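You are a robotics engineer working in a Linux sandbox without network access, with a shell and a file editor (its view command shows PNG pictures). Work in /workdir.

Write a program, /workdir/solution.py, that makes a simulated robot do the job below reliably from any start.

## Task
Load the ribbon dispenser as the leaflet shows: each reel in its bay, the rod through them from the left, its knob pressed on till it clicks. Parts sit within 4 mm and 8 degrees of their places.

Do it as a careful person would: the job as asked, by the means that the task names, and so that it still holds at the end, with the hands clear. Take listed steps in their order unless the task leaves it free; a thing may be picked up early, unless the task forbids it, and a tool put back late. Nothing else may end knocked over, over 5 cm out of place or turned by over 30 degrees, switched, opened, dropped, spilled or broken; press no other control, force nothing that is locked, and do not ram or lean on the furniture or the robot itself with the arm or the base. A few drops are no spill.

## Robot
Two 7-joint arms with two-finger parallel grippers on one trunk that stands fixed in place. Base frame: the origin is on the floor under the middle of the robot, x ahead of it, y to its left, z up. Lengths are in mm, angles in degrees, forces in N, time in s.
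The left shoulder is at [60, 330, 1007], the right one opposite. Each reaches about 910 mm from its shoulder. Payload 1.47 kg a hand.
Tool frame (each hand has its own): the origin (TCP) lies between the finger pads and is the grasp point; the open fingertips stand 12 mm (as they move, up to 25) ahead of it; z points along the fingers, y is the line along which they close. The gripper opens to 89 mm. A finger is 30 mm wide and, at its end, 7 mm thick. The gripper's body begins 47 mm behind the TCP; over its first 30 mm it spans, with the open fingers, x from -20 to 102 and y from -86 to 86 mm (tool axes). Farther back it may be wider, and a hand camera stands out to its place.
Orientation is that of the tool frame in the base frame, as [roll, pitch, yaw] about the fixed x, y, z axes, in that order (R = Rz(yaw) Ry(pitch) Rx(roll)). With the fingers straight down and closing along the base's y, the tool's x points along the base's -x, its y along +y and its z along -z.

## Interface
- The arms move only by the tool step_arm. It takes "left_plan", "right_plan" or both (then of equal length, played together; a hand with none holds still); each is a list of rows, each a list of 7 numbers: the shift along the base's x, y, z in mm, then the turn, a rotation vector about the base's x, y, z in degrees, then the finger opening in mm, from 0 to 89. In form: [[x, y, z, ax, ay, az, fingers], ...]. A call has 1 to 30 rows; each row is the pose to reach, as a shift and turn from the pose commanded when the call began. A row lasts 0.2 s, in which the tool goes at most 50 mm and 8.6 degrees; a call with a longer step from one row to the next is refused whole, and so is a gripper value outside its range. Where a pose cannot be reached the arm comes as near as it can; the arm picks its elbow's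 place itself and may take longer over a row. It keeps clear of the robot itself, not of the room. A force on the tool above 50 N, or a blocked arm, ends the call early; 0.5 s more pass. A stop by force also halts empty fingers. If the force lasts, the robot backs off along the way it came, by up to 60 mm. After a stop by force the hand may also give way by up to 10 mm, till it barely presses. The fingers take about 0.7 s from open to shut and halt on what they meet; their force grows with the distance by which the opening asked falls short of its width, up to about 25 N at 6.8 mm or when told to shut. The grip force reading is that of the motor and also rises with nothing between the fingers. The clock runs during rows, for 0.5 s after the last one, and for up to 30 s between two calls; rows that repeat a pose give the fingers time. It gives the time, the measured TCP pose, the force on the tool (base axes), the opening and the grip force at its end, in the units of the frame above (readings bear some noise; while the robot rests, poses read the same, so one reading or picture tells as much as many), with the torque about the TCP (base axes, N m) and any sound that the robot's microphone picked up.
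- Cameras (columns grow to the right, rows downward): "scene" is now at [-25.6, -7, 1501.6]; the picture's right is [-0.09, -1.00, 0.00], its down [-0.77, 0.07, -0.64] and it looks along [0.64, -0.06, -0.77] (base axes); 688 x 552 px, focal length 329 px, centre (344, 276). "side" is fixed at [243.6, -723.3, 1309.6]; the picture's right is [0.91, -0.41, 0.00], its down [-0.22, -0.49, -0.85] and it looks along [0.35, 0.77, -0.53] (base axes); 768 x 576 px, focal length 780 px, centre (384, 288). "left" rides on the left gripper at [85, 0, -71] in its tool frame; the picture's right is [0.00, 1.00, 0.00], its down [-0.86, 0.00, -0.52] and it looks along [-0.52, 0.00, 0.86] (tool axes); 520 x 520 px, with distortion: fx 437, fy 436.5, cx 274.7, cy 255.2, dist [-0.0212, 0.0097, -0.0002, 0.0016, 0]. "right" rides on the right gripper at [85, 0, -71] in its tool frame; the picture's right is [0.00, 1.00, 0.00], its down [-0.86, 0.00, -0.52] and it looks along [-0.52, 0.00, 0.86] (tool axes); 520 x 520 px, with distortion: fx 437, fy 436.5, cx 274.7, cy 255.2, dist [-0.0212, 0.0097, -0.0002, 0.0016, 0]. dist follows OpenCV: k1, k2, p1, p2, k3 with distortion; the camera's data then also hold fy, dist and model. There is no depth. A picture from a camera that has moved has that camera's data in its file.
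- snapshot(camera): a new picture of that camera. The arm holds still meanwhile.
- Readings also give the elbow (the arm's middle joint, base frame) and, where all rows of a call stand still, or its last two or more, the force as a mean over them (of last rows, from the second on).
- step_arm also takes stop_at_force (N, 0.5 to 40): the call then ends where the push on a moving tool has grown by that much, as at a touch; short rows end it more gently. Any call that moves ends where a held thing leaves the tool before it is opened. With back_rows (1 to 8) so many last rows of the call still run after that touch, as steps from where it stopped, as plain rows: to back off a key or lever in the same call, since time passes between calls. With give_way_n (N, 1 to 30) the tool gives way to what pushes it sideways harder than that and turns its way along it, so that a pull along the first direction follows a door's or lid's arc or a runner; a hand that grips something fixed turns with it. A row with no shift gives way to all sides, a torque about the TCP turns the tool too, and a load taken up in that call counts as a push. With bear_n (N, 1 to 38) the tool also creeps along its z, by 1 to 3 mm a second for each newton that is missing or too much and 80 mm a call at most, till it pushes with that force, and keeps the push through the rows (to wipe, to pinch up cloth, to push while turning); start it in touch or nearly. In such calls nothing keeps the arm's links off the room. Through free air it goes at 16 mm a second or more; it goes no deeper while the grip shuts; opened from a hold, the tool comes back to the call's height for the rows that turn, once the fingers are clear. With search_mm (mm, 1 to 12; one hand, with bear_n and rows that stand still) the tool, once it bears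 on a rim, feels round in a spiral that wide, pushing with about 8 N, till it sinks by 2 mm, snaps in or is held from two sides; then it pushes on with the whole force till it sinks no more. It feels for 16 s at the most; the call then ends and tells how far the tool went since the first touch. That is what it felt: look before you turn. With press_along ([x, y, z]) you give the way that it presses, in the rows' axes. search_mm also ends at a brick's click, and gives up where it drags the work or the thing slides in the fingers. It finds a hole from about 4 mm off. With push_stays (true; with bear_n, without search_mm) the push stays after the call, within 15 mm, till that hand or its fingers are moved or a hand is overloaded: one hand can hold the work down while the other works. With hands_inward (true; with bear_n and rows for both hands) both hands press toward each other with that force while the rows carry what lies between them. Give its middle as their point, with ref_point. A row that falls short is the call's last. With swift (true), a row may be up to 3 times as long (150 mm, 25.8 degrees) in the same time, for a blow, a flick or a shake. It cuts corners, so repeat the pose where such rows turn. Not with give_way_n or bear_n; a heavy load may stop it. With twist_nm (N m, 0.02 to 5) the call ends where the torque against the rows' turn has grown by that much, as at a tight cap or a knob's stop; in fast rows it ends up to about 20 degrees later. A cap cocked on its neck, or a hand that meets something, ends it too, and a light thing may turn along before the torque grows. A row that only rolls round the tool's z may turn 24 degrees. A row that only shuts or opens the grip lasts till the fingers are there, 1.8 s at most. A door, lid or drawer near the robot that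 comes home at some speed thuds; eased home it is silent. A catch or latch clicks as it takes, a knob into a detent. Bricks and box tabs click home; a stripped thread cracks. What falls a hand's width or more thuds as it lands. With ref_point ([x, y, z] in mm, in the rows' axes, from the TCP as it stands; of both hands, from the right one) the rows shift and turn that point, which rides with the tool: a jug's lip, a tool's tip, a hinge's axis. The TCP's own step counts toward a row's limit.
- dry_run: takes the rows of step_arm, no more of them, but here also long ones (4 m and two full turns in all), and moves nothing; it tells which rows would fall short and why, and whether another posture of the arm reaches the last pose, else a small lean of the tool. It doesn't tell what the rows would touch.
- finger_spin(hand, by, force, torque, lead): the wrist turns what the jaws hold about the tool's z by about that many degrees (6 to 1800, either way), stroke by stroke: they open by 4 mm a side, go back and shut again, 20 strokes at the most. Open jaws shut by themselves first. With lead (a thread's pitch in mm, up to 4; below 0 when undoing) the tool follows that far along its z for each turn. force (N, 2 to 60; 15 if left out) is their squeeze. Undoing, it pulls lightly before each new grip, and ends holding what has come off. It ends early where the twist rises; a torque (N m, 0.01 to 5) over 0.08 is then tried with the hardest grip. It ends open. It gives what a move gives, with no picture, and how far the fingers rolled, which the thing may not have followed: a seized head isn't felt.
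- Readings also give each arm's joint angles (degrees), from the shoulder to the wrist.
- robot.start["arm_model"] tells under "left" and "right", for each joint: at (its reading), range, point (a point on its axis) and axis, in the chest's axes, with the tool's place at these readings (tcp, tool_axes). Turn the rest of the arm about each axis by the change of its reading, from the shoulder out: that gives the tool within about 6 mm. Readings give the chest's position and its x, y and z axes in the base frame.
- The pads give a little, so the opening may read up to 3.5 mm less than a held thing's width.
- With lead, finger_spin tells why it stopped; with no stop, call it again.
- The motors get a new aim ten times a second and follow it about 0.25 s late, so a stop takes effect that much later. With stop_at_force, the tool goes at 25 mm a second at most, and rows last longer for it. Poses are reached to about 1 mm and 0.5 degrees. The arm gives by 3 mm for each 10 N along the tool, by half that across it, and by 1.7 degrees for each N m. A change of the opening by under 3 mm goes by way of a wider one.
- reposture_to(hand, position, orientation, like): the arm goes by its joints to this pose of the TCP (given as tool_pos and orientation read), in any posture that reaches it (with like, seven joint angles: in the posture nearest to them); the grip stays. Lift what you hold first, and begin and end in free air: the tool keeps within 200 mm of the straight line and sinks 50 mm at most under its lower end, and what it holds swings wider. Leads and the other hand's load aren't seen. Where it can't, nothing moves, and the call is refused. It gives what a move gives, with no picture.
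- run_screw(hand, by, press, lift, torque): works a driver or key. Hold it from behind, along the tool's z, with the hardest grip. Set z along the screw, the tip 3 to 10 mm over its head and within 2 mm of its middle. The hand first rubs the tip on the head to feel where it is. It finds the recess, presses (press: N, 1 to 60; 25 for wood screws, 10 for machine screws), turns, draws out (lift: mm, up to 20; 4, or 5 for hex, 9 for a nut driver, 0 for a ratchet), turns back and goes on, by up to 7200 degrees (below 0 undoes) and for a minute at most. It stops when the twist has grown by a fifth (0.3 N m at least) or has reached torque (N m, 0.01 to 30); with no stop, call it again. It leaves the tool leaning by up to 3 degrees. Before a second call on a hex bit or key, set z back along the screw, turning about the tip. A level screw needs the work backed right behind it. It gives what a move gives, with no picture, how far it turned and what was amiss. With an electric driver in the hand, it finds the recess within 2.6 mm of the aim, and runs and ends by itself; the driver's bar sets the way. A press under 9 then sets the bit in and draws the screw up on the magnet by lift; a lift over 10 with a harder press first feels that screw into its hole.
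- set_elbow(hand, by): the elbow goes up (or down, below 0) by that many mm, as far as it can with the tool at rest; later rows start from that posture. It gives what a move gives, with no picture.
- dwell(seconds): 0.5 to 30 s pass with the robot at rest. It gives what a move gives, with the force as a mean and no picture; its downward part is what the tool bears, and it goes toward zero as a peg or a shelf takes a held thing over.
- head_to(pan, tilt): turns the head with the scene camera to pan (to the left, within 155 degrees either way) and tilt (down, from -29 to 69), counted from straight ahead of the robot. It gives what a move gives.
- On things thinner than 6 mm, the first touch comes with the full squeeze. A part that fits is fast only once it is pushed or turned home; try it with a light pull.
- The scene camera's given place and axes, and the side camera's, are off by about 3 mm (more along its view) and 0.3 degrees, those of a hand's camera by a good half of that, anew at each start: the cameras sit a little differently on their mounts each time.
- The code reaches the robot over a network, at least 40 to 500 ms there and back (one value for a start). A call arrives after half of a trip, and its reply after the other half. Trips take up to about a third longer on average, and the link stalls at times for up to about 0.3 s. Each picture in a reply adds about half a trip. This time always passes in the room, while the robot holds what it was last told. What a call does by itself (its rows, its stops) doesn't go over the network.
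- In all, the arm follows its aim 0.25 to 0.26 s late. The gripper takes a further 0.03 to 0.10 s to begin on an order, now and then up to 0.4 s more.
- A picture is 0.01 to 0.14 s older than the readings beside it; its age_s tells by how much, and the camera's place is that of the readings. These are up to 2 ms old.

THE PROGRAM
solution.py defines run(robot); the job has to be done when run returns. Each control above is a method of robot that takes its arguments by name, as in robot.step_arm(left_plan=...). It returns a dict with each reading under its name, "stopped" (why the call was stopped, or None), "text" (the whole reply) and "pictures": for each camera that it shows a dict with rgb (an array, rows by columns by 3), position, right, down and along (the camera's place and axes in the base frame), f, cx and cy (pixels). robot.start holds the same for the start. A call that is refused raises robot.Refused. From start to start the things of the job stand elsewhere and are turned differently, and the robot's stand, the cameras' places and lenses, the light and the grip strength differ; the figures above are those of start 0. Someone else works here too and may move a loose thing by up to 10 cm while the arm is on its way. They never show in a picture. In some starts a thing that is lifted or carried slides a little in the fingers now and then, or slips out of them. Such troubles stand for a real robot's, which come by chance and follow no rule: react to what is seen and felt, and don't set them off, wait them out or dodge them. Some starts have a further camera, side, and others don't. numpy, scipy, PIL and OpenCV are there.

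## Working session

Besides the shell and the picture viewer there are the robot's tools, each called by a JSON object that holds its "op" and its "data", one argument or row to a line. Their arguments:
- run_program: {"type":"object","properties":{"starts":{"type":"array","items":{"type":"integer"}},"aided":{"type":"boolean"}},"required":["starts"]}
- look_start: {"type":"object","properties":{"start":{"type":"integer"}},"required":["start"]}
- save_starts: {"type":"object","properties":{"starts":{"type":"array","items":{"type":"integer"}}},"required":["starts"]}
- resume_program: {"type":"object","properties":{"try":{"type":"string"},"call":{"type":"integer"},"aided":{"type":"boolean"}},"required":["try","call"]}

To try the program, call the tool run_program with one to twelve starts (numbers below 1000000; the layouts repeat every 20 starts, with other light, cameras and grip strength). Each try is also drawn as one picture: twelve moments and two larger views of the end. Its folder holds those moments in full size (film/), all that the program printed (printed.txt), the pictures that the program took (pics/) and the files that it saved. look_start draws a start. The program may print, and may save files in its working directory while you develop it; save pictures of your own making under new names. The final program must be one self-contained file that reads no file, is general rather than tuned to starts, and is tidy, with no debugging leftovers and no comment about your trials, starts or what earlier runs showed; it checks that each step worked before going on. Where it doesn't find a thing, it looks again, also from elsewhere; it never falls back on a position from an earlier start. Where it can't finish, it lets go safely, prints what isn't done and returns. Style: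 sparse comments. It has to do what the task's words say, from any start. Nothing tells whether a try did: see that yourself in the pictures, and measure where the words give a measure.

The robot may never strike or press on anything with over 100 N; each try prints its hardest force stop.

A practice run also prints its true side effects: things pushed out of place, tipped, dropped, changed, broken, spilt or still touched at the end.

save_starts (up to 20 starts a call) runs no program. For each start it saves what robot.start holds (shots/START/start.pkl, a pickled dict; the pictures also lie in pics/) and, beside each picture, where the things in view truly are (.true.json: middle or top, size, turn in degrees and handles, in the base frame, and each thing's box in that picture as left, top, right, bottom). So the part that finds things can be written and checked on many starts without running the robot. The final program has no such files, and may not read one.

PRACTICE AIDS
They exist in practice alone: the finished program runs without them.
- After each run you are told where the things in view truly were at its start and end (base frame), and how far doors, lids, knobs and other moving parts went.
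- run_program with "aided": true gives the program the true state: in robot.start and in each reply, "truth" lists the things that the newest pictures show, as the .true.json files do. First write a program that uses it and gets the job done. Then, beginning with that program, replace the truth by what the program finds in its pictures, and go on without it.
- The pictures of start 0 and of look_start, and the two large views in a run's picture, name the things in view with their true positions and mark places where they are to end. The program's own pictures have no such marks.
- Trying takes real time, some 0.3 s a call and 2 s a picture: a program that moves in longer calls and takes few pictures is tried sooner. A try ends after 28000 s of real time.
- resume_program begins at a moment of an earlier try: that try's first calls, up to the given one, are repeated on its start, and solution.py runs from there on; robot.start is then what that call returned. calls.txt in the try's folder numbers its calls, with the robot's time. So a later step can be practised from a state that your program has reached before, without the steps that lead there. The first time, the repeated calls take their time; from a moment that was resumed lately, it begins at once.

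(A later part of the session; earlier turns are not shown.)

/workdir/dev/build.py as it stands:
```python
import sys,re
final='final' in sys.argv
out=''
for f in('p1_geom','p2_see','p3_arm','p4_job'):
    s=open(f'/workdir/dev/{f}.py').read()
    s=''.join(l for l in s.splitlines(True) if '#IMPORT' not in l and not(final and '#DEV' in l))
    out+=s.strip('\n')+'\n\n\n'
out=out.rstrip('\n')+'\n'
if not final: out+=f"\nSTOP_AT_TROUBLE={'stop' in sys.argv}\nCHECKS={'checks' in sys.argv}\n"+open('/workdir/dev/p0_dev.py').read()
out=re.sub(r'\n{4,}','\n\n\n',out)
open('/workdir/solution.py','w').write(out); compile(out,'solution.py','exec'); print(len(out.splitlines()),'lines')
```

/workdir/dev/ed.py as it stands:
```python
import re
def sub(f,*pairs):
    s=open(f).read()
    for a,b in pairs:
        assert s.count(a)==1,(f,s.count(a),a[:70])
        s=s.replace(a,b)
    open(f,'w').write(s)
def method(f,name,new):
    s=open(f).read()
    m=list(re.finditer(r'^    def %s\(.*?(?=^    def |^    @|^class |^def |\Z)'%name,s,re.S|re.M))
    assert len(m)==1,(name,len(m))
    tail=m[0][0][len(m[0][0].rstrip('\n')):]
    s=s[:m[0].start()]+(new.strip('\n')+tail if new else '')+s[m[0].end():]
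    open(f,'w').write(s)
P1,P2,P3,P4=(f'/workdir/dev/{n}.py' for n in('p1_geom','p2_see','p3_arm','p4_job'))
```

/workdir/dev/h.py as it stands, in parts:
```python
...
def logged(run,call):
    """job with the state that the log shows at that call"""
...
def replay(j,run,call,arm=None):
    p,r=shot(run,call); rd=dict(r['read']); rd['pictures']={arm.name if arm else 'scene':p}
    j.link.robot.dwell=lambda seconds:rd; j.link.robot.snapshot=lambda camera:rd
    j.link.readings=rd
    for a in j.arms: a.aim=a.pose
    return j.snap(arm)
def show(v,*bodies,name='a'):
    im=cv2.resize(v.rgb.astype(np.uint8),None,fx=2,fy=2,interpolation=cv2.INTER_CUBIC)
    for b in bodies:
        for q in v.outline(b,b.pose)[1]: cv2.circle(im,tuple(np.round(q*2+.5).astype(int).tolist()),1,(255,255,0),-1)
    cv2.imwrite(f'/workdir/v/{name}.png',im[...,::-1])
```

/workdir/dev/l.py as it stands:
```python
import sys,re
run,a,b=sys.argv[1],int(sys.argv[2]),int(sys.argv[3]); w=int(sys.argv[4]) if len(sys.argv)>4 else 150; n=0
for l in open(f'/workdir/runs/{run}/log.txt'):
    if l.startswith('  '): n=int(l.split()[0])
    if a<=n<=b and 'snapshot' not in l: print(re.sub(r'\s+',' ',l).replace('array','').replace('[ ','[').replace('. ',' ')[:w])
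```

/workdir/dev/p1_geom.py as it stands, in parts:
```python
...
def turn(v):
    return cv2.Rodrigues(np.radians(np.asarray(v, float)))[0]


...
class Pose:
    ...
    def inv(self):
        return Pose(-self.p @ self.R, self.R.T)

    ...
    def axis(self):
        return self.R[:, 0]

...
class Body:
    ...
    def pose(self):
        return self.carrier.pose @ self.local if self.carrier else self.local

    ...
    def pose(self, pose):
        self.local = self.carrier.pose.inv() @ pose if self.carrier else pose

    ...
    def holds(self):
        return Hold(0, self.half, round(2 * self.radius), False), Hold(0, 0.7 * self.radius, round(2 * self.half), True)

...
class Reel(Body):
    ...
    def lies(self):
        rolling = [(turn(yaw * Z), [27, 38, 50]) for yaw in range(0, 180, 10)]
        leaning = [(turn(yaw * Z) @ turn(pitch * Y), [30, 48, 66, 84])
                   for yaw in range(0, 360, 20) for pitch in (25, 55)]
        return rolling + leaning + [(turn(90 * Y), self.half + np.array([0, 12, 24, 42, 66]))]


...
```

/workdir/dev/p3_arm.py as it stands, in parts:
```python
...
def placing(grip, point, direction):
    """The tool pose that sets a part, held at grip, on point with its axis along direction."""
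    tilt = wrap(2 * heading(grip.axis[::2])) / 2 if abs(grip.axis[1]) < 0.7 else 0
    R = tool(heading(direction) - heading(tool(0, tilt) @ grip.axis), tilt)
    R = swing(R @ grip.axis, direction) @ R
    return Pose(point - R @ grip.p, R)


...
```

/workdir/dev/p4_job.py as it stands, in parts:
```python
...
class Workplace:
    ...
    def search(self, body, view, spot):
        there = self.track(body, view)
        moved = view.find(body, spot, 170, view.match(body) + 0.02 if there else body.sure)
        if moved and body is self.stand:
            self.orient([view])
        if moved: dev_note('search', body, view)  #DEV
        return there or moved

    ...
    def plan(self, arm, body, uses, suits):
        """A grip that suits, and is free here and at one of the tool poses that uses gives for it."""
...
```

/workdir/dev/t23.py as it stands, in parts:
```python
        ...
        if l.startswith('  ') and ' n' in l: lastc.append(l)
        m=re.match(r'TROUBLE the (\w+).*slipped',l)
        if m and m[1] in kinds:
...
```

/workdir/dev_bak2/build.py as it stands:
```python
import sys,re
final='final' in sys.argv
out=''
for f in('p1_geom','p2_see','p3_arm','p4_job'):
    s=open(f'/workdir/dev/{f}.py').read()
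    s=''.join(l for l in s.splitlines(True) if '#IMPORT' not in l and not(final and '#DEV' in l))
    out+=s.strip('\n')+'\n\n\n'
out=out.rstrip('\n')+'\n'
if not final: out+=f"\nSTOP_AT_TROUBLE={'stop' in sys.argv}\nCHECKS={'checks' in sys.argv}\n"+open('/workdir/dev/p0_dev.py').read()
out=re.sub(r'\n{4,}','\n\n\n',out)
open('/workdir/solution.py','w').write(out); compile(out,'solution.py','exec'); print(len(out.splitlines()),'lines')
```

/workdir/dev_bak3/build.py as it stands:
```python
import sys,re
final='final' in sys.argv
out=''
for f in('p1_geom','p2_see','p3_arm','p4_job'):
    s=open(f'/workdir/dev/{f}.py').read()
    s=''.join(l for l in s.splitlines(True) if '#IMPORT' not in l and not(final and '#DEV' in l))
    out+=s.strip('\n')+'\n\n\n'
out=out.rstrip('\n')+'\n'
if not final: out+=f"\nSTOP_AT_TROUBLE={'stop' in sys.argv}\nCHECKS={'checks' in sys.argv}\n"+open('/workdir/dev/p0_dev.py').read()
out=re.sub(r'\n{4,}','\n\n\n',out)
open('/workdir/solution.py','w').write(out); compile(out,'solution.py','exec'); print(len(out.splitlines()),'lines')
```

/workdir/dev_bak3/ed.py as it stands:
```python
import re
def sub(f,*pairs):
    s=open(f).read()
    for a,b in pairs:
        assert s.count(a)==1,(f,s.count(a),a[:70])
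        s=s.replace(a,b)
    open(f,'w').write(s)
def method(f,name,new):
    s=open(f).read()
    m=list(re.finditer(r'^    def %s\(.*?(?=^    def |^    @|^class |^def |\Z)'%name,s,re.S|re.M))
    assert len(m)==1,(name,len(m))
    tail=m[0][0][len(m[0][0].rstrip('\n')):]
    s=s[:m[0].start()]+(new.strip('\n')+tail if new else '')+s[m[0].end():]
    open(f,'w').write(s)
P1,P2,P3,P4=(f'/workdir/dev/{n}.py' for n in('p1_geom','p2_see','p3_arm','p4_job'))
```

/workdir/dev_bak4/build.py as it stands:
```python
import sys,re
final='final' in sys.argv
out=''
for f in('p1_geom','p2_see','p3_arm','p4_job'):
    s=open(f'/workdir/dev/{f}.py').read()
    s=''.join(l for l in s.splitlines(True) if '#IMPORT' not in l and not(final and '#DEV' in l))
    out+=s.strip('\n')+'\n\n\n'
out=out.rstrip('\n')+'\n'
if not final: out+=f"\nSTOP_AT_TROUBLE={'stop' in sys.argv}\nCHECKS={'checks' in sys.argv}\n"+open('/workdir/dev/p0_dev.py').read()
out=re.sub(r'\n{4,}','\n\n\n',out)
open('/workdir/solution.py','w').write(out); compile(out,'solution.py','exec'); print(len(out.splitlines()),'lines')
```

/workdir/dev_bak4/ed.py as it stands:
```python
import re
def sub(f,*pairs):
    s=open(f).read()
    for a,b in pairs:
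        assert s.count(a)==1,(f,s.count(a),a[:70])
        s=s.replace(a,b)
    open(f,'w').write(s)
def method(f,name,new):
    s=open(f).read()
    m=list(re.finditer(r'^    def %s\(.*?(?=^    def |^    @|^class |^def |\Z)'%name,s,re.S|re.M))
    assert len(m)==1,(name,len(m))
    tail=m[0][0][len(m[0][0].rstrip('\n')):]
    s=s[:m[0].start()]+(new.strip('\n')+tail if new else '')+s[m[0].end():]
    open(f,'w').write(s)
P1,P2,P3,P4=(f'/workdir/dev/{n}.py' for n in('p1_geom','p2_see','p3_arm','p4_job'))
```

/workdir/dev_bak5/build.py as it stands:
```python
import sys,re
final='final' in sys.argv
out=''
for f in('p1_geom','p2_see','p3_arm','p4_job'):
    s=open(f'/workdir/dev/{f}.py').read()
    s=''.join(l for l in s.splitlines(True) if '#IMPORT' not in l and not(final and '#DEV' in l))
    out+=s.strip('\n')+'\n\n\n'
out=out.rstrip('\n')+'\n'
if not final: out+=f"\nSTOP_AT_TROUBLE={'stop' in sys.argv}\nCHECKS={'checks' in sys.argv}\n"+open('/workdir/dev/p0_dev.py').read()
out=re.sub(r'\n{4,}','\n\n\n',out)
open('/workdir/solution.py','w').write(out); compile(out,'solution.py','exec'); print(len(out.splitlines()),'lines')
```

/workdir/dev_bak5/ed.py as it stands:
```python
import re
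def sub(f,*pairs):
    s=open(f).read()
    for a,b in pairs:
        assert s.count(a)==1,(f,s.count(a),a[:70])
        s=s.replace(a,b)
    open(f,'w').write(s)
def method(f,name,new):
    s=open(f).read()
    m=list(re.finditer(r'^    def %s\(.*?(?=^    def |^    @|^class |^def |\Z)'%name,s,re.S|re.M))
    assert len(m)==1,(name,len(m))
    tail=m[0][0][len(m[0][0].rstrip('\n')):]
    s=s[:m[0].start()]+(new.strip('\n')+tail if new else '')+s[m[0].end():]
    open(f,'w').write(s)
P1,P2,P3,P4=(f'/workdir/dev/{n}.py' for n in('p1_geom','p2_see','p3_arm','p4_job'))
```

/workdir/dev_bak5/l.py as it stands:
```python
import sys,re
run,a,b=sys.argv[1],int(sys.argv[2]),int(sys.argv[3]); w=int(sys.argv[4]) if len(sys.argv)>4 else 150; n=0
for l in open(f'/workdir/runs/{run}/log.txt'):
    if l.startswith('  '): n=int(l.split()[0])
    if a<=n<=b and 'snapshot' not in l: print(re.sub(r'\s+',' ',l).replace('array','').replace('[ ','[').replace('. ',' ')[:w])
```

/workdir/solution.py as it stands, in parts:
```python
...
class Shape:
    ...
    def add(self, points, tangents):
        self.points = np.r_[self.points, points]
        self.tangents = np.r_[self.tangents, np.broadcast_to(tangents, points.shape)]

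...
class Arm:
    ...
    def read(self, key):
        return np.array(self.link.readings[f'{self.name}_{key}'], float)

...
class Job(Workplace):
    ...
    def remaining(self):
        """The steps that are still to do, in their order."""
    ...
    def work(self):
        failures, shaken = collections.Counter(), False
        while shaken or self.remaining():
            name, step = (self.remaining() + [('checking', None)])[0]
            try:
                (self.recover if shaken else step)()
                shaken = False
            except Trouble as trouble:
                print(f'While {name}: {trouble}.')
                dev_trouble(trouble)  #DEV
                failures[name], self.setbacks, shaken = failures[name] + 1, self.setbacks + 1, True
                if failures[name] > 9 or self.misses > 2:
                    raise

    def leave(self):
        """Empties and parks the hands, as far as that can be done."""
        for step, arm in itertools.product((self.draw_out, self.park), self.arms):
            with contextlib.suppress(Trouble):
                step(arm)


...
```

{"op": "run_program", "data": {
  "starts": [0,1,2,3,4,5,7,14],
  "aided": true
}}

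```text
start 0: the program ran to its end; ended at 1952 s after 764 calls; force stops 0; side effects: none; picture: runs/023_start0/film.png
truly, at the start (base frame, mm): ribbon dispenser stand middle [578.0, -90.0, 774.0], turned -67.0 degrees; satin ribbon reel middle [588.0, -284.0, 777.0], turned -146.0 degrees; satin ribbon reel middle [531.0, -323.0, 777.0], turned -146.0 degrees; satin ribbon reel middle [635.0, -252.0, 777.0], turned -146.0 degrees; dispenser rod middle [549.0, 133.0, 766.0], turned -70.0 degrees; rod knob middle [592.0, 78.0, 764.0], turned 75.0 degrees; rod rest middle [575.0, 123.0, 753.0], turned -103.0 degrees; spool cradle middle [578.0, -291.0, 752.0], turned 34.0 degrees; letter peg middle [475.0, 380.0, 767.0], turned -90.0 degrees; letter peg middle [420.0, 380.0, 767.0], turned -90.0 degrees; letter peg middle [530.0, 380.0, 767.0], turned -90.0 degrees; letter rack middle [475.0, 380.0, 750.0], turned -90.0 degrees
truly, at the end (base frame, mm): ribbon dispenser stand middle [555.0, -92.0, 774.0], turned -90.0 degrees; satin ribbon reel middle [554.0, -57.0, 788.0], turned 180.0 degrees; satin ribbon reel middle [555.0, -88.0, 788.0], turned 0.0 degrees; satin ribbon reel middle [561.0, -125.0, 832.0], turned -88.0 degrees; dispenser rod middle [549.0, 133.0, 766.0], turned -70.0 degrees; rod knob middle [592.0, 78.0, 764.0], turned 75.0 degrees; letter peg middle [420.0, 380.0, 767.0], turned -90.0 degrees; letter peg middle [475.0, 380.0, 767.0], turned -90.0 degrees; letter rack middle [475.0, 380.0, 750.0], turned -90.0 degrees; letter peg middle [530.0, 380.0, 767.0], turned -90.0 degrees; peg holder middle [475.0, 565.0, 758.0], turned -90.0 degrees; stamp handle middle [575.0, 565.0, 790.0], turned -90.0 degrees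; handle rest middle [575.0, 565.0, 749.0], turned -90.0 degrees; spool cradle middle [578.0, -292.0, 752.0], turned 34.0 degrees; letter peg middle [420.0, 750.0, 767.0], turned -90.0 degrees; letter peg middle [475.0, 750.0, 767.0], turned -90.0 degrees

start 1: the program ran to its end; ended at 1508 s after 592 calls; force stops 0; side effects: none; picture: runs/023_start1/film.png
truly, at the start (base frame, mm): ribbon dispenser stand middle [538.0, 12.0, 774.0], turned 77.0 degrees; satin ribbon reel middle [536.0, -290.0, 777.0], turned -169.0 degrees; satin ribbon reel middle [468.0, -303.0, 777.0], turned -169.0 degrees; satin ribbon reel middle [592.0, -279.0, 777.0], turned -169.0 degrees; dispenser rod middle [476.0, 249.0, 766.0], turned -60.0 degrees; rod knob middle [528.0, 202.0, 764.0], turned 85.0 degrees; rod rest middle [504.0, 244.0, 753.0], turned -93.0 degrees; spool cradle middle [524.0, -292.0, 752.0], turned 11.0 degrees; leaflet middle [734.0, 26.0, 873.0], turned -87.0 degrees; letter peg middle [425.0, 480.0, 767.0], turned -90.0 degrees; letter peg middle [480.0, 480.0, 767.0], turned -90.0 degrees; letter peg middle [370.0, 480.0, 767.0], turned -90.0 degrees; letter rack middle [425.0, 480.0, 750.0], turned -90.0 degrees
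truly, at the end (base frame, mm): ribbon dispenser stand middle [534.0, 9.0, 774.0], turned -90.0 degrees; satin ribbon reel middle [534.0, 43.0, 788.0], turned 0.0 degrees; satin ribbon reel middle [534.0, 13.0, 789.0], turned 0.0 degrees; satin ribbon reel middle [535.0, -25.0, 832.0], turned -89.0 degrees; dispenser rod middle [476.0, 249.0, 766.0], turned -60.0 degrees; rod knob middle [528.0, 202.0, 764.0], turned 85.0 degrees; letter peg middle [370.0, 480.0, 767.0], turned -90.0 degrees; letter peg middle [425.0, 480.0, 767.0], turned -90.0 degrees; letter rack middle [425.0, 480.0, 750.0], turned -90.0 degrees; letter peg middle [480.0, 480.0, 767.0], turned -90.0 degrees; spool cradle middle [524.0, -292.0, 752.0], turned 11.0 degrees; peg holder middle [425.0, 665.0, 758.0], turned -90.0 degrees; rod rest middle [504.0, 244.0, 753.0], turned -93.0 degrees; stamp handle middle [525.0, 665.0, 790.0], turned -90.0 degrees; handle rest middle [525.0, 665.0, 749.0], turned -90.0 degrees

start 2: the program ran to its end; ended at 1598 s after 587 calls; force stops 0; side effects: dispenser red spool on the floor; dispenser pink spool is still touched; picture: runs/023_start2/film.png
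truly, at the start (base frame, mm): ribbon dispenser stand middle [617.0, 5.0, 774.0], turned -74.0 degrees; satin ribbon reel middle [596.0, -266.0, 777.0], turned 157.0 degrees; satin ribbon reel middle [533.0, -239.0, 777.0], turned 157.0 degrees; satin ribbon reel middle [648.0, -289.0, 777.0], turned 157.0 degrees; dispenser rod middle [555.0, 210.0, 766.0], turned -67.0 degrees; rod knob middle [600.0, 156.0, 764.0], turned 78.0 degrees; rod rest middle [582.0, 201.0, 753.0], turned -100.0 degrees; letter peg middle [475.0, 480.0, 767.0], turned -90.0 degrees; letter peg middle [420.0, 480.0, 767.0], turned -90.0 degrees; letter peg middle [530.0, 480.0, 767.0], turned -90.0 degrees; letter rack middle [475.0, 480.0, 750.0], turned -90.0 degrees
truly, at the end (base frame, mm): ribbon dispenser stand middle [617.0, 5.0, 774.0], turned -74.0 degrees; satin ribbon reel middle [339.0, 390.0, 27.0], turned 60.0 degrees; satin ribbon reel middle [146.0, -105.0, 72.0], turned 166.0 degrees; satin ribbon reel middle [625.0, -24.0, 789.0], turned -164.0 degrees; dispenser rod middle [555.0, 210.0, 766.0], turned -67.0 degrees; rod knob middle [600.0, 156.0, 764.0], turned 78.0 degrees; letter peg middle [420.0, 480.0, 767.0], turned -90.0 degrees; letter peg middle [475.0, 480.0, 767.0], turned -90.0 degrees; letter rack middle [475.0, 480.0, 750.0], turned -90.0 degrees; letter peg middle [530.0, 480.0, 767.0], turned -90.0 degrees; peg holder middle [475.0, 665.0, 758.0], turned -90.0 degrees; spool cradle middle [585.0, -261.0, 752.0], turned -23.0 degrees; stamp handle middle [575.0, 665.0, 790.0], turned -90.0 degrees; handle rest middle [575.0, 665.0, 749.0], turned -90.0 degrees; rod rest middle [582.0, 201.0, 753.0], turned -100.0 degrees

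start 3: the program ran to its end; ended at 1447 s after 572 calls; force stops 0; side effects: none; picture: runs/023_start3/film.png
truly, at the start (base frame, mm): ribbon dispenser stand middle [702.0, 37.0, 774.0], turned 73.0 degrees; satin ribbon reel middle [679.0, -148.0, 777.0], turned -180.0 degrees; satin ribbon reel middle [610.0, -148.0, 777.0], turned -180.0 degrees; satin ribbon reel middle [736.0, -148.0, 777.0], turned -180.0 degrees; dispenser rod middle [667.0, 273.0, 766.0], turned -35.0 degrees; rod knob middle [734.0, 252.0, 764.0], turned 110.0 degrees; letter peg middle [520.0, 530.0, 767.0], turned -90.0 degrees; letter peg middle [575.0, 530.0, 767.0], turned -90.0 degrees; peg holder middle [575.0, 715.0, 758.0], turned -90.0 degrees; letter rack middle [575.0, 530.0, 750.0], turned -90.0 degrees; spool cradle middle [667.0, -148.0, 752.0], turned 0.0 degrees; letter peg middle [630.0, 530.0, 767.0], turned -90.0 degrees; letter peg middle [520.0, 900.0, 767.0], turned -90.0 degrees; stamp handle middle [675.0, 715.0, 790.0], turned -90.0 degrees; letter peg middle [575.0, 900.0, 767.0], turned -90.0 degrees; handle rest middle [675.0, 715.0, 749.0], turned -90.0 degrees
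truly, at the end (base frame, mm): ribbon dispenser stand middle [642.0, 1.0, 774.0], turned -90.0 degrees; satin ribbon reel middle [642.0, 35.0, 788.0], turned 0.0 degrees; satin ribbon reel middle [642.0, 6.0, 788.0], turned -180.0 degrees; satin ribbon reel middle [642.0, -29.0, 788.0], turned 0.0 degrees; dispenser rod middle [667.0, 273.0, 766.0], turned -35.0 degrees; rod knob middle [734.0, 252.0, 764.0], turned 110.0 degrees; letter peg middle [520.0, 530.0, 767.0], turned -90.0 degrees; letter peg middle [575.0, 530.0, 767.0], turned -90.0 degrees; letter rack middle [575.0, 530.0, 750.0], turned -90.0 degrees; letter peg middle [630.0, 530.0, 767.0], turned -90.0 degrees

start 4: the program ran to its end; ended at 786 s after 349 calls; force stops 0; side effects: dispenser pink spool on the floor; picture: runs/023_start4/film.png
truly, at the start (base frame, mm): ribbon dispenser stand middle [637.0, -80.0, 774.0], turned -31.0 degrees; satin ribbon reel middle [632.0, -266.0, 777.0], turned 176.0 degrees; satin ribbon reel middle [563.0, -261.0, 777.0], turned 176.0 degrees; satin ribbon reel middle [689.0, -269.0, 777.0], turned 176.0 degrees; dispenser rod middle [622.0, 261.0, 766.0], turned -67.0 degrees; rod knob middle [668.0, 208.0, 764.0], turned 77.0 degrees; rod rest middle [649.0, 253.0, 753.0], turned -100.0 degrees; letter peg middle [470.0, 480.0, 767.0], turned -90.0 degrees; letter peg middle [525.0, 480.0, 767.0], turned -90.0 degrees
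truly, at the end (base frame, mm): ribbon dispenser stand middle [651.0, -11.0, 774.0], turned -80.0 degrees; satin ribbon reel middle [645.0, 23.0, 788.0], turned 10.0 degrees; satin ribbon reel middle [-109.0, -2431.0, 27.0], turned -35.0 degrees; satin ribbon reel middle [656.0, -42.0, 789.0], turned -170.0 degrees; dispenser rod middle [622.0, 261.0, 766.0], turned -67.0 degrees; rod knob middle [668.0, 208.0, 764.0], turned 77.0 degrees; letter peg middle [470.0, 480.0, 767.0], turned -90.0 degrees; letter peg middle [525.0, 480.0, 767.0], turned -90.0 degrees; letter rack middle [525.0, 480.0, 750.0], turned -90.0 degrees; letter peg middle [580.0, 480.0, 767.0], turned -90.0 degrees; peg holder middle [525.0, 665.0, 758.0], turned -90.0 degrees; spool cradle middle [620.0, -265.0, 752.0], turned -4.0 degrees; stamp handle middle [625.0, 665.0, 790.0], turned -90.0 degrees; rod rest middle [649.0, 253.0, 753.0], turned -100.0 degrees

start 5: the program ran to its end; ended at 1512 s after 570 calls; force stops 0; side effects: dispenser pink spool on the floor; picture: runs/023_start5/film.png
truly, at the start (base frame, mm): ribbon dispenser stand middle [628.0, -166.0, 774.0], turned -122.0 degrees; satin ribbon reel middle [652.0, -305.0, 777.0], turned -180.0 degrees; satin ribbon reel middle [583.0, -305.0, 777.0], turned -180.0 degrees; satin ribbon reel middle [709.0, -305.0, 777.0], turned -180.0 degrees; dispenser rod middle [593.0, 96.0, 766.0], turned -46.0 degrees; rod knob middle [655.0, 63.0, 764.0], turned 99.0 degrees; rod rest middle [621.0, 98.0, 753.0], turned -78.0 degrees; letter peg middle [470.0, 430.0, 767.0], turned -90.0 degrees; letter peg middle [525.0, 430.0, 767.0], turned -90.0 degrees; letter rack middle [525.0, 430.0, 750.0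], turned -90.0 degrees; letter peg middle [580.0, 430.0, 767.0], turned -90.0 degrees
truly, at the end (base frame, mm): ribbon dispenser stand middle [586.0, -92.0, 774.0], turned -90.0 degrees; satin ribbon reel middle [585.0, -58.0, 788.0], turned -180.0 degrees; satin ribbon reel middle [53.0, -287.0, 27.0], turned -175.0 degrees; satin ribbon reel middle [586.0, -123.0, 788.0], turned -180.0 degrees; dispenser rod middle [593.0, 96.0, 766.0], turned -46.0 degrees; rod knob middle [655.0, 63.0, 764.0], turned 99.0 degrees; letter peg middle [470.0, 430.0, 767.0], turned -90.0 degrees; letter peg middle [525.0, 430.0, 767.0], turned -90.0 degrees; letter rack middle [525.0, 430.0, 750.0], turned -90.0 degrees; letter peg middle [580.0, 430.0, 767.0], turned -90.0 degrees; peg holder middle [525.0, 615.0, 758.0], turned -90.0 degrees; stamp handle middle [625.0, 615.0, 790.0], turned -90.0 degrees; spool cradle middle [640.0, -305.0, 752.0], turned 0.0 degrees; handle rest middle [625.0, 615.0, 749.0], turned -90.0 degrees

start 7: the program ran to its end; ended at 2117 s after 920 calls; force stops 0; side effects: dispenser red spool on the floor; picture: runs/023_start7/film.png
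truly, at the start (base frame, mm): ribbon dispenser stand middle [550.0, -21.0, 774.0], turned -172.0 degrees; satin ribbon reel middle [550.0, -319.0, 777.0], turned -179.0 degrees; satin ribbon reel middle [481.0, -321.0, 777.0], turned -179.0 degrees; satin ribbon reel middle [607.0, -318.0, 777.0], turned -179.0 degrees; dispenser rod middle [488.0, 196.0, 766.0], turned -73.0 degrees; rod knob middle [528.0, 138.0, 764.0], turned 71.0 degrees; rod rest middle [514.0, 184.0, 753.0], turned -106.0 degrees; spool cradle middle [538.0, -320.0, 752.0], turned 1.0 degrees; letter peg middle [425.0, 430.0, 767.0], turned -90.0 degrees; letter peg middle [480.0, 430.0, 767.0], turned -90.0 degrees; letter peg middle [370.0, 430.0, 767.0], turned -90.0 degrees; letter rack middle [425.0, 430.0, 750.0], turned -90.0 degrees; leaflet middle [744.0, -95.0, 873.0], turned -90.0 degrees
truly, at the end (base frame, mm): ribbon dispenser stand middle [541.0, -61.0, 774.0], turned -89.0 degrees; satin ribbon reel middle [782.0, -2084.0, 27.0], turned 82.0 degrees; satin ribbon reel middle [541.0, -56.0, 788.0], turned 1.0 degrees; satin ribbon reel middle [541.0, -92.0, 788.0], turned -179.0 degrees; dispenser rod middle [488.0, 196.0, 766.0], turned -73.0 degrees; rod knob middle [528.0, 138.0, 764.0], turned 71.0 degrees; letter peg middle [370.0, 430.0, 767.0], turned -90.0 degrees; letter peg middle [425.0, 430.0, 767.0], turned -90.0 degrees; letter rack middle [425.0, 430.0, 750.0], turned -90.0 degrees; letter peg middle [480.0, 430.0, 767.0], turned -90.0 degrees; peg holder middle [425.0, 615.0, 758.0], turned -90.0 degrees; stamp handle middle [525.0, 615.0, 790.0], turned -90.0 degrees; spool cradle middle [538.0, -319.0, 752.0], turned 1.0 degrees; handle rest middle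 [525.0, 615.0, 749.0], turned -90.0 degrees; rod rest middle [514.0, 184.0, 753.0], turned -106.0 degrees

start 14: the program ran to its end; ended at 1030 s after 396 calls; force stops 0; side effects: none; picture: runs/023_start14/film.png
truly, at the start (base frame, mm): ribbon dispenser stand middle [600.0, -90.0, 774.0], turned 111.0 degrees; satin ribbon reel middle [628.0, -339.0, 777.0], turned -173.0 degrees; satin ribbon reel middle [560.0, -348.0, 777.0], turned -173.0 degrees; satin ribbon reel middle [685.0, -332.0, 777.0], turned -173.0 degrees; dispenser rod middle [613.0, 206.0, 766.0], turned -73.0 degrees; rod knob middle [653.0, 149.0, 764.0], turned 72.0 degrees; rod rest middle [639.0, 195.0, 753.0], turned -105.0 degrees
truly, at the end (base frame, mm): ribbon dispenser stand middle [601.0, -26.0, 774.0], turned -89.0 degrees; satin ribbon reel middle [601.0, 9.0, 788.0], turned 1.0 degrees; satin ribbon reel middle [602.0, -21.0, 788.0], turned 1.0 degrees; satin ribbon reel middle [604.0, -59.0, 832.0], turned 124.0 degrees; dispenser rod middle [613.0, 206.0, 766.0], turned -73.0 degrees; rod knob middle [653.0, 149.0, 764.0], turned 72.0 degrees; letter peg middle [470.0, 430.0, 767.0], turned -90.0 degrees; letter peg middle [525.0, 430.0, 767.0], turned -90.0 degrees; letter rack middle [525.0, 430.0, 750.0], turned -90.0 degrees; letter peg middle [580.0, 430.0, 767.0], turned -90.0 degrees; peg holder middle [525.0, 615.0, 758.0], turned -90.0 degrees; spool cradle middle [616.0, -341.0, 752.0], turned 7.0 degrees; stamp handle middle [625.0, 615.0, 790.0], turned -90.0 degrees; handle rest middle [625.0, 615.0, 749.0], turned -90.0 degrees
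```

```bash
cd /workdir; for d in runs/023_*; do echo "== ${d#runs/}"; grep -E "^(EXP|TROUBLE)" $d/log.txt | grep -v "TROUBLE dropped" | sed 's/TROUBLE the /!/; s/EXP //; s/  */ /g' | uniq -c | sed 's/^ *1 //; s/^ *//' | tr '\n' ';'; echo; done
```

```text
== 023_start0
B red -91 [ 55 -99 9] 0;!fingers met something at the red reel;A red -96 [-25 -88 17] 162;!fingers met something at the red reel;A red -95 [ 33 -121 13] 170;B red -113 [ -42 -130 9] 180;A pink -125 [ -89 -122 17] 180;A pink -119 [ 39 -96 17] 180;!pink reel is not where it was;B pink -117 [ 1 -140 27] 90;B pink -107 [ -80 -120 17] 180;A pink -63 [ -22 -126 17] 0;!right arm was stopped on its way;B purple -91 [ -51 -106 13] 0;B purple -36 [ 6 -33 92] 91;2 !purple reel was not found;gone loading the purple reel;
== 023_start1
B red -87 [ 1 -208 27] 90;A red -89 [ 41 -136 9] 180;A red -73 [ 33 -124 9] 180;A red -99 [ 6 -93 27] 90;A red -123 [ 45 -159 9] 0;B pink -97 [ 59 -96 17] 180;B pink -123 [ -70 -139 17] 180;A pink -31 [ 5 -4 57] 162;A pink -27 [ 69 -223 21] 171;B pink -19 [-1 0 65] 90;B purple -42 [ 1 -34 92] 91;2 !purple reel was not found;gone loading the purple reel;
== 023_start14
A red -28 [ 0 -6 48] 33;B pink -59 [ 81 -98 17] 180;A pink -62 [ -28 -164 17] 0;!pink reel slipped out of the fingers;A purple -60 [ 1 -139 13] 180;B purple -25 [ 3 -33 92] 91;2 !purple reel was not found;gone loading the purple reel;
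== 023_start2
B red -81 [ 21 -200 27] 90;B red -51 [ -69 -187 27] 90;A red -62 [ -3 -139 9] 180;B red -17 [-278 385 -713] 90;B pink -110 [ 54 -112 17] 180;TROUBLE reposture_to was refused: it found no way there; nothing moved;B pink -95 [ 54 -88 17] 180;!right arm was stopped on its way;A pink -18 [-471 -110 -667] 90;A purple -49 [ 6 -97 13] 0;A purple -113 [ 4 -183 13] 180;B purple -28 [ 41 -205 13] 0;B purple -27 [ 30 -208 13] 180;A purple -95 [ 2 -155 13] 0;
== 023_start3
B red -55 [ 8 -93 27] 90;B red -46 [ 24 -91 29] 141;A red -63 [ -3 -100 22] 32;B red -25 [ 4 5 62] 90;B red -123 [ -3 -151 37] 85;A pink -106 [ 34 -92 24] 163;!fingers met something at the pink reel;TROUBLE reposture_to was refused: it found no way there; nothing moved;A pink -46 [ 33 -94 26] 90;A pink -70 [ 23 -101 29] 144;A purple -123 [ 32 -164 31] 155;
== 023_start4
!stand slipped out of the fingers;B red -15 [-3 4 63] 100;A red -66 [ 31 -131 9] 180;B pink -118 [ -5 -95 27] 90;B pink -43 [ -760 -2420 -713] 90;A purple -54 [ 4 -99 13] 0;
== 023_start5
B red -125 [ 49 -105 9] 180;B red -65 [ 3 -156 27] 90;B red -115 [ 62 -142 9] 180;A red -111 [ 26 -86 17] 161;A pink -57 [-533 -195 -713] 90;A purple -87 [ 31 -103 27] 90;A purple -113 [ 26 -91 20] 163;B purple -43 [-2 0 65] 90;A purple -106 [ 31 -92 20] 163;A purple -93 [ 31 -92 27] 90;
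== 023_start7
A red -32 [ 46 -95 9] 180;A red -104 [ 36 -148 9] 180;B red -25 [-3 4 62] 90;!red reel is not where it was;B red -38 [ 7 4 62] 90;!red reel slipped out of the fingers;2 !red reel was not found;gone loading the red reel;B pink -100 [ 79 -128 17] 180;!pink reel sits badly in the fingers;B pink -82 [ -63 -113 17] 0;A pink -78 [ 85 -95 27] 90;A pink -103 [ 56 -93 17] 180;!fingers met something at the pink reel;B pink -75 [ 45 -97 17] 180;!pink reel sits badly in the fingers;A purple -87 [ 17 -138 13] 180;A purple -103 [ -25 -102 27] 90;B purple -95 [ 2 -92 27] 90;B purple -97 [ 66 -109 13] 0;
```

```bash
cd /workdir && for r in 023_start2 023_start3 023_start0; do echo == $r; python dev/l.py $r 0 2000 175 | grep -v -E "^(track|verify|likeliest|weight)" | grep -B4 -A3 -E "refused|was stopped"; done
```

```text
== 023_start2
 278 755.6 right n3 [0 0 0 0 0 0 0.] -> [496.2, -156.8, 775.3] F [-0.27, 0.11, 0.05] gap 53.6 J [55 128 -16] 
 279 757.2 right n3 [0 0 0 0 0 0 73.] -> [496.2, -156.8, 775.4] F [0.09, 0.01, -0.31] gap 73.1 J [55 128 -16] 
 280 759.0 right n5 [0 0 83.2 -0 0 0 73 ] -> [496.3, -156.7, 858.2] F [0.0, 0.33, 0.18] gap 73.1 J [76 126 -14] 
 281 762.8 right n15 [-146.2 -273.2 171.7 0 -0 -0 73 ] -> [350.1, -429.8, 1030.3] F [-0.48, 0.02, 0.21] gap 73.1 J [121 123 -39] 
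TROUBLE reposture_to was refused: it found no way there; nothing moved 
 282 764.4 left n3 [0 0.1 -0.3 -0 -0.2 -0.1 89 ] -> [349.9, 430.2, 1029.7] F [-0.12, -0.02, -0.11] gap 88.7 J [4 137 -92] 
 283 765.8 right n3 [0.1 0.2 0 0 0 0 73 ] -> [350.1, -429.7, 1030.2] F [0.18, 0.22, -0.1] gap 73.1 J [121 123 -39] 
 284 767.0 right n2 [0 0 0 0 0 0 73.] -> [350.1, -429.7, 1030.2] F [0.27, 0.06, 0.09] gap 73.1 J [121 123 -39] 
--
 343 942.9 right n3 [0.2 -0.4 -1.1 -0.1 -0.2 -0 0 ] -> [501.0, -120.4, 772.6] F [0.17, -0.09, -0.38] gap 53.9 J [-38 78 -50] 
 344 944.5 right n3 [0 0 0 0 0 0 73.] -> [500.9, -120.2, 771.6] F [0.0, -0.28, 0.09] gap 72.6 J [-38 78 -50] 
 345 946.4 right n6 [0 0 98.8 0 0 0 73 ] -> [501.3, -120.0, 871.1] F [-0.04, -0.17, 0.11] gap 72.6 J [-42 86 -56] 
 346 953.3 right n30 [-137.7 -282.3 144.7 -6 71 96.9 73 ] -> [372.8, -381.3, 1004.7] F [-0.4, 0.4, -0.9] gap 72.6 J [-56 124 -176] 
TROUBLE the right arm was stopped on its way 
 347 954.6 left n3 [0 -0.1 0 0 -0.2 0.1 89 ] -> [350.0, 429.8, 1030.2] F [0.05, -0.21, -0.22] gap 88.7 J [5 138 -92] 
 348 956.0 right n3 [0.2 -0.1 0.1 -0.1 0.1 -0 73 ] -> [373.0, -381.3, 1004.8] F [0.15, 0.12, -0.04] gap 72.6 J [-56 124 -175] 
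 349 957.0 right n5 [-23 -48.6 25.2 -0 0 -0 73 ] -> [371.1, -382.7, 1005.8] F [-0.3, -0.6, 1.3] gap 72.6 J [-56 124 -175] 
== 023_start3
 380 991.2 right n3 [0 0 0 0 0 0 0.] -> [613.3, -245.8, 769.8] F [-0.16, 0.27, 0.08] gap 54.1 J [65 138 -82] 
 381 992.8 right n3 [0 0 0 0 0 0 74.] -> [613.7, -245.9, 769.7] F [-0.03, 0.19, -0.01] gap 74.0 J [65 138 -82] 
 382 994.7 right n6 [0 0 90.5 0 -0 -0 74 ] -> [612.1, -243.0, 859.9] F [0.01, -0.08, -0.29] gap 74.0 J [77 143 -80] 
 383 999.8 right n15 [-262.7 -185.6 169.9 0 0 0 74 ] -> [350.4, -428.9, 1027.9] F [-0.31, 0.05, 0.1] gap 74.0 J [-7 157 45] 
TROUBLE reposture_to was refused: it found no way there; nothing moved 
 384 1001.3 left n3 [0.5 -0.1 0.6 -0.1 0 -0.1 89 ] -> [351.9, 429.7, 1032.3] F [0.26, 0.04, 0.29] gap 88.5 J [1 136 -90] 
 385 1002.5 right n3 [0.3 0.6 -1 -0 0 -0 74 ] -> [350.4, -428.8, 1026.7] F [-0.02, 0.33, 0.12] gap 74.0 J [-7 157 45] 
 386 1008.2 right n24 [-0.5 -1.2 2.1 -45.4 45.6 45.1 74 ] -> [351.5, -430.9, 1032.3] F [0.13, -0.38, 0.0] gap 74.0 J [51 110 85] 
== 023_start0
 597 1542.8 right n11 [0 0 -6 0 0 0 0.] 2.5 -> [554.5, -103.4, 809.2] F [-1.5, -1.4, 0.4] gap 53.3 J [70 82 -60] stopped in row 6 (right hand): the force on the tool changed b
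 599 1545.4 right n3 [0 0 0 0 0 0 73.] -> [554.1, -102.2, 809.7] F [0.01, -0.45, -0.1] gap 72.6 J [70 82 -60] 
 600 1547.0 right n5 [0 0 75 -0 -0 -0 73.] -> [553.8, -102.6, 884.6] F [0.1, 0.01, -0.17] gap 72.6 J [75 80 -57] 
 601 1550.5 right n30 [-14.2 24.3 4.4 -11 -31.2 141.7 89 ] -> [550.0, -98.7, 887.5] F [-0.8, 0.3, -0.7] gap 88.7 J [76 25 -92] 
TROUBLE the right arm was stopped on its way 
 602 1551.8 left n3 [-0.5 -2.1 -0.7 0 0 0 89 ] -> [348.4, 420.6, 1026.2] F [0.17, -0.17, -0.15] gap 88.4 J [2 138 -89] 
 603 1553.0 right n3 [0.1 -0.1 0.2 0 0 0 89 ] -> [550.1, -98.9, 887.7] F [0.13, 0.14, 0.15] gap 88.7 J [76 25 -92] 
 604 1557.1 right n17 [-200.1 -331.2 142.3 0 0 0 89 ] -> [351.2, -431.4, 1029.7] F [0.14, -0.25, 0.09] gap 88.7 J [82 96 -116] 
```

```bash
cd /workdir/dev && python - <<'EOF'
from ed import *
sub(P1,("rolling = [(turn(yaw * Z), [27, 38, 50]) for yaw in range(0, 180, 10)]","rolling = [(turn(yaw * Z), [27, 38, 50, 64, 92]) for yaw in range(0, 180, 10)]"))
EOF
cd /workdir; for r in 023_start0 023_start1 023_start14; do awk '/^EXP B purple -(36|42|25)/{f=1} f&&/snapshot (right|left)/{print $1,$4; n++} n==3{exit}' runs/$r/log.txt | tr '\n' ' '; echo; done
```

```text
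669 right 675 right 681 right 
499 left 505 right 511 right 
307 right 313 right 319 right 
```

```bash
cd /workdir && cat > dev/t24.py <<'EOF'
from h import *
ims=[]
for run,call,arm in (('023_start0',675,'right'),('023_start1',505,'right'),('023_start14',313,'right')):
    j=logged(run,call-1); b=j.reels[2]; a=getattr(j,arm)
    b.carrier=None; b.local=None
    v=replay(j,run,call,a); t=time.time()
    ok=j.search(b,v,j.stand.pose@(40,0,35))
    print(ok,v.best,b.local and (j.stand.pose.inv()@b.pose.p,b.pose.axis),time.time()-t)
    show(v,*([b] if ok else []),name='t'); ims.append(cv2.resize(cv2.imread('t.png'),(520,520),interpolation=cv2.INTER_AREA))
    if ok:
        b.hold=b.holds[0]
        seats=lambda grip:[placing(grip, j.stand.pose @ b.place.p + Z, side * np.sign(grip.axis[0]) * j.stand.pose.axis) for side in (-1, 1)]
        p=j.plan(a,b,seats,lambda p:True); print('plan',p and p.p)
cv2.imwrite('a.png',np.hstack(ims))
EOF
cd dev && python t24.py
```

```text
True 0.6677339405208598 (array([32.7,  5.9, 93.2]), array([ 1. ,  0.1, -0. ])) 1.4274227619171143Traceback (most recent call last):
  File "/workdir/dev/t24.py", line 13, in <module>
    p=j.plan(a,b,seats,lambda p:True); print('plan',p and p.p)
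  File "/workdir/dev/p4_job.py", line 276, in plan
    if kind not in useless and reaches(pose) and suits(pose) and self.fits(body, pose, 2 - body.cramped):
                                                                 ~~~~~~~~~^^^^^^^^^^^^^^^^^^^^^^^^^^^^^^
  File "/workdir/dev/p4_job.py", line 260, in fits
    return (not self.clutter[cell(housing[housing[:, 2] < TABLE + 42])].any()
                ~~~~~~~~~~~~^^^^^^^^^^^^^^^^^^^^^^^^^^^^^^^^^^^^^^^^^^^
TypeError: 'NoneType' object is not subscriptable
```

View /workdir/v/a.png

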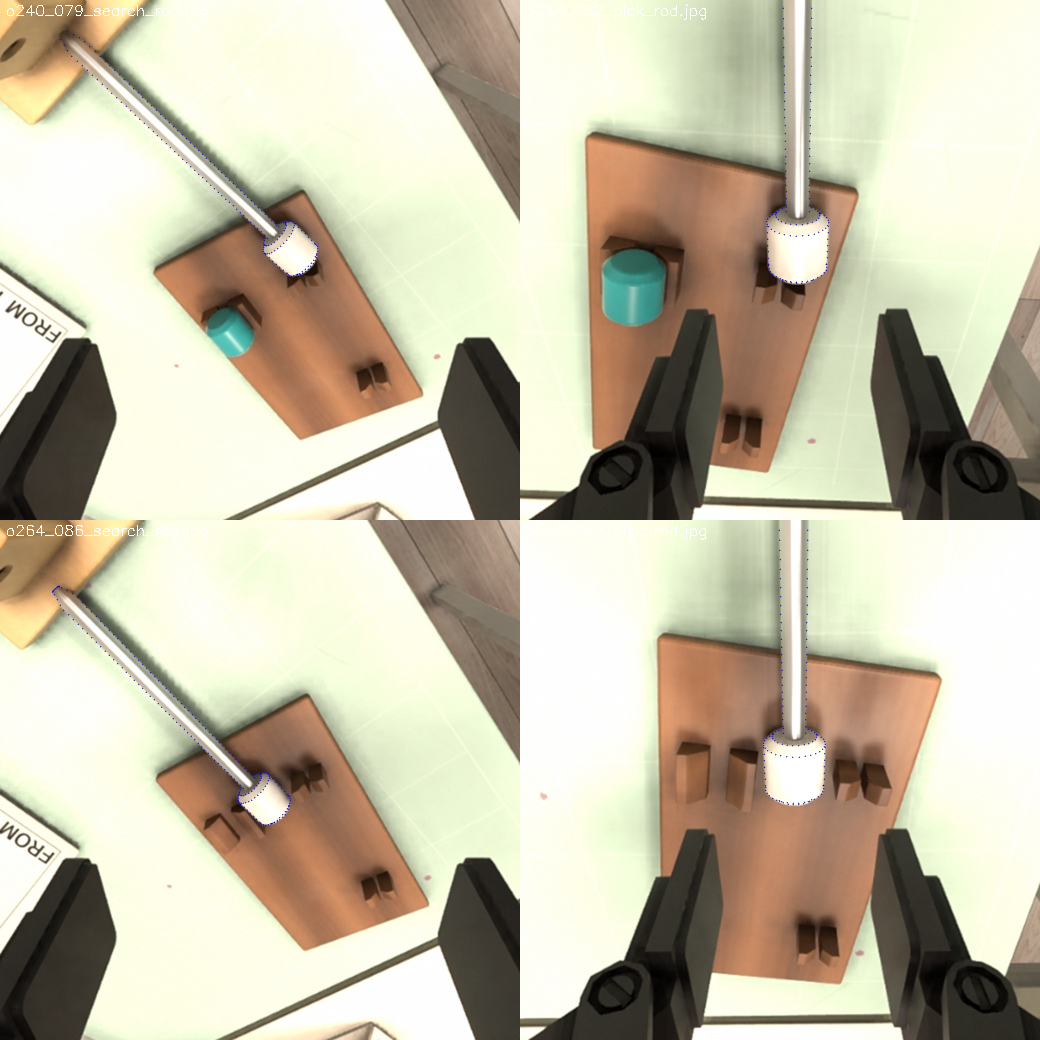

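```bash
cd /workdir/dev && sed -i 's/    b.carrier=None; b.local=None/    b.carrier=None; b.local=None; j.clutter=np.zeros((len(GRID[0]),len(GRID[1])),bool)/' t24.py && python t24.py
```

```text
True 0.6677339405208598 (array([32.7,  5.9, 93.2]), array([ 1. ,  0.1, -0. ])) 1.607193946838379
plan [ 559.4 -124.7  849.4]
True 0.6313716547862699 (array([33.2, -0.1, 92.9]), array([ 1.,  0., -0.])) 1.549293041229248
plan [532.8 -24.6 849.1]
True 0.6928343821563254 (array([32.9,  1.9, 92.8]), array([ 1.,  0., -0.])) 1.0980219841003418
plan [602.2 -58.6 849. ]
```

```bash
cd /workdir && python dev/build.py final && awk 'length>120{print FILENAME": "FNR": "length}' solution.py; python - <<'EOF'
import ast,re,collections
s=open('/workdir/solution.py').read(); t=ast.parse(s)
words=collections.Counter(re.findall(r'[A-Za-z_]\w*',s))
defs=set()
for n in ast.walk(t):
    if isinstance(n,(ast.FunctionDef,ast.ClassDef)): defs.add(n.name)
    if isinstance(n,ast.Name) and isinstance(n.ctx,ast.Store): defs.add(n.id)
    if isinstance(n,ast.Attribute) and isinstance(n.ctx,ast.Store): defs.add(n.attr)
print('once:',[d for d in defs if words[d]<2 and not d.startswith('__')])
for f in ast.walk(t):
    if isinstance(f,ast.FunctionDef):
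        st={n.id for n in ast.walk(f) if isinstance(n,ast.Name) and isinstance(n.ctx,ast.Store)}|{a.arg for a in f.args.args}
        ld={n.id for n in ast.walk(f) if isinstance(n,ast.Name) and isinstance(n.ctx,ast.Load)}
        if st-ld-{'_','self'}: print(f.name,st-ld-{'_','self'})
at={n.attr for n in ast.walk(t) if isinstance(n,ast.Attribute) and isinstance(n.ctx,ast.Store)}-{n.attr for n in ast.walk(t) if isinstance(n,ast.Attribute) and isinstance(n.ctx,ast.Load)}
print('attrs never read',at)
EOF
grep -n "#" solution.py; grep -n -i -E "dev_|truth|open\(|debug" solution.py
```

```text
1554 lines
solution.py: 1553: 121
once: ['run']
attrs never read set()
16:# The stand's x runs from its left wall to its right one; the x of a round part is its axis.
22:# Where fingers close on a part: the middle along its axis, half the length they may cover, and their gap.
925:            # The table's front face looks like 20 mm more of its top.
1386:            # A rod that hangs halfway in levers the reels up till it is drawn out.
1431:                # Loose for a moment, the rod lines itself up with the holes.
```

```bash
cd /workdir/dev && python - <<'EOF'
from ed import *
sub(P4,("""            except Trouble as trouble:
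                print(f'While""","""            except (Trouble, ValueError) as trouble:
                print(f'While"""),
("""    except Trouble as trouble:
        print(f'Stopped, since {trouble}. Not done:', ', '.join(name for name, _ in job.remaining()) or 'the last check')
""","""    except (Trouble, ValueError) as trouble:
        undone = ', '.join(name for name, _ in job.remaining()) or 'the last check'
        print(f'Stopped, since {trouble}. Not done: {undone}.')
"""),
("""        for step, arm in itertools.product((self.draw_out, self.park), self.arms):
            with contextlib.suppress(Trouble):""","""        for step, arm in itertools.product((self.draw_out, self.park), self.arms):
            with contextlib.suppress(Trouble, ValueError):"""))
EOF
cd /workdir && python dev/build.py final && awk 'length>120' solution.py | wc -l && rm -rf dev_bak5 && cp -r dev dev_bak5 && cp solution.py dev_bak5/final_v1.py && md5sum solution.py
cat > dev/chk.py <<'EOF'
import sys,glob,re,numpy as np
for d in sorted(glob.glob(f'/workdir/runs/{sys.argv[1]}_*')): print(d.split('/')[-1], sorted(x.split('/')[-1] for x in glob.glob(d+'/*'))[:12]); break
EOF
python dev/chk.py 022
```

```text
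1555 lines
0
0b1b89df87d9d36b0919e28b475d9924  solution.py
022_start0 ['calls.txt', 'film', 'film.png', 'log.txt', 'o007_001_leaflet_leaflet.jpg', 'o010_002_track_stand.jpg', 'o010_003_search_stand.jpg', 'o013_004_track_stand.jpg', 'o016_005_track_stand.jpg', 'o016_006_calibrate_stand.jpg', 'o016_007_calibrate_stand.jpg', 'o021_room.png']
```

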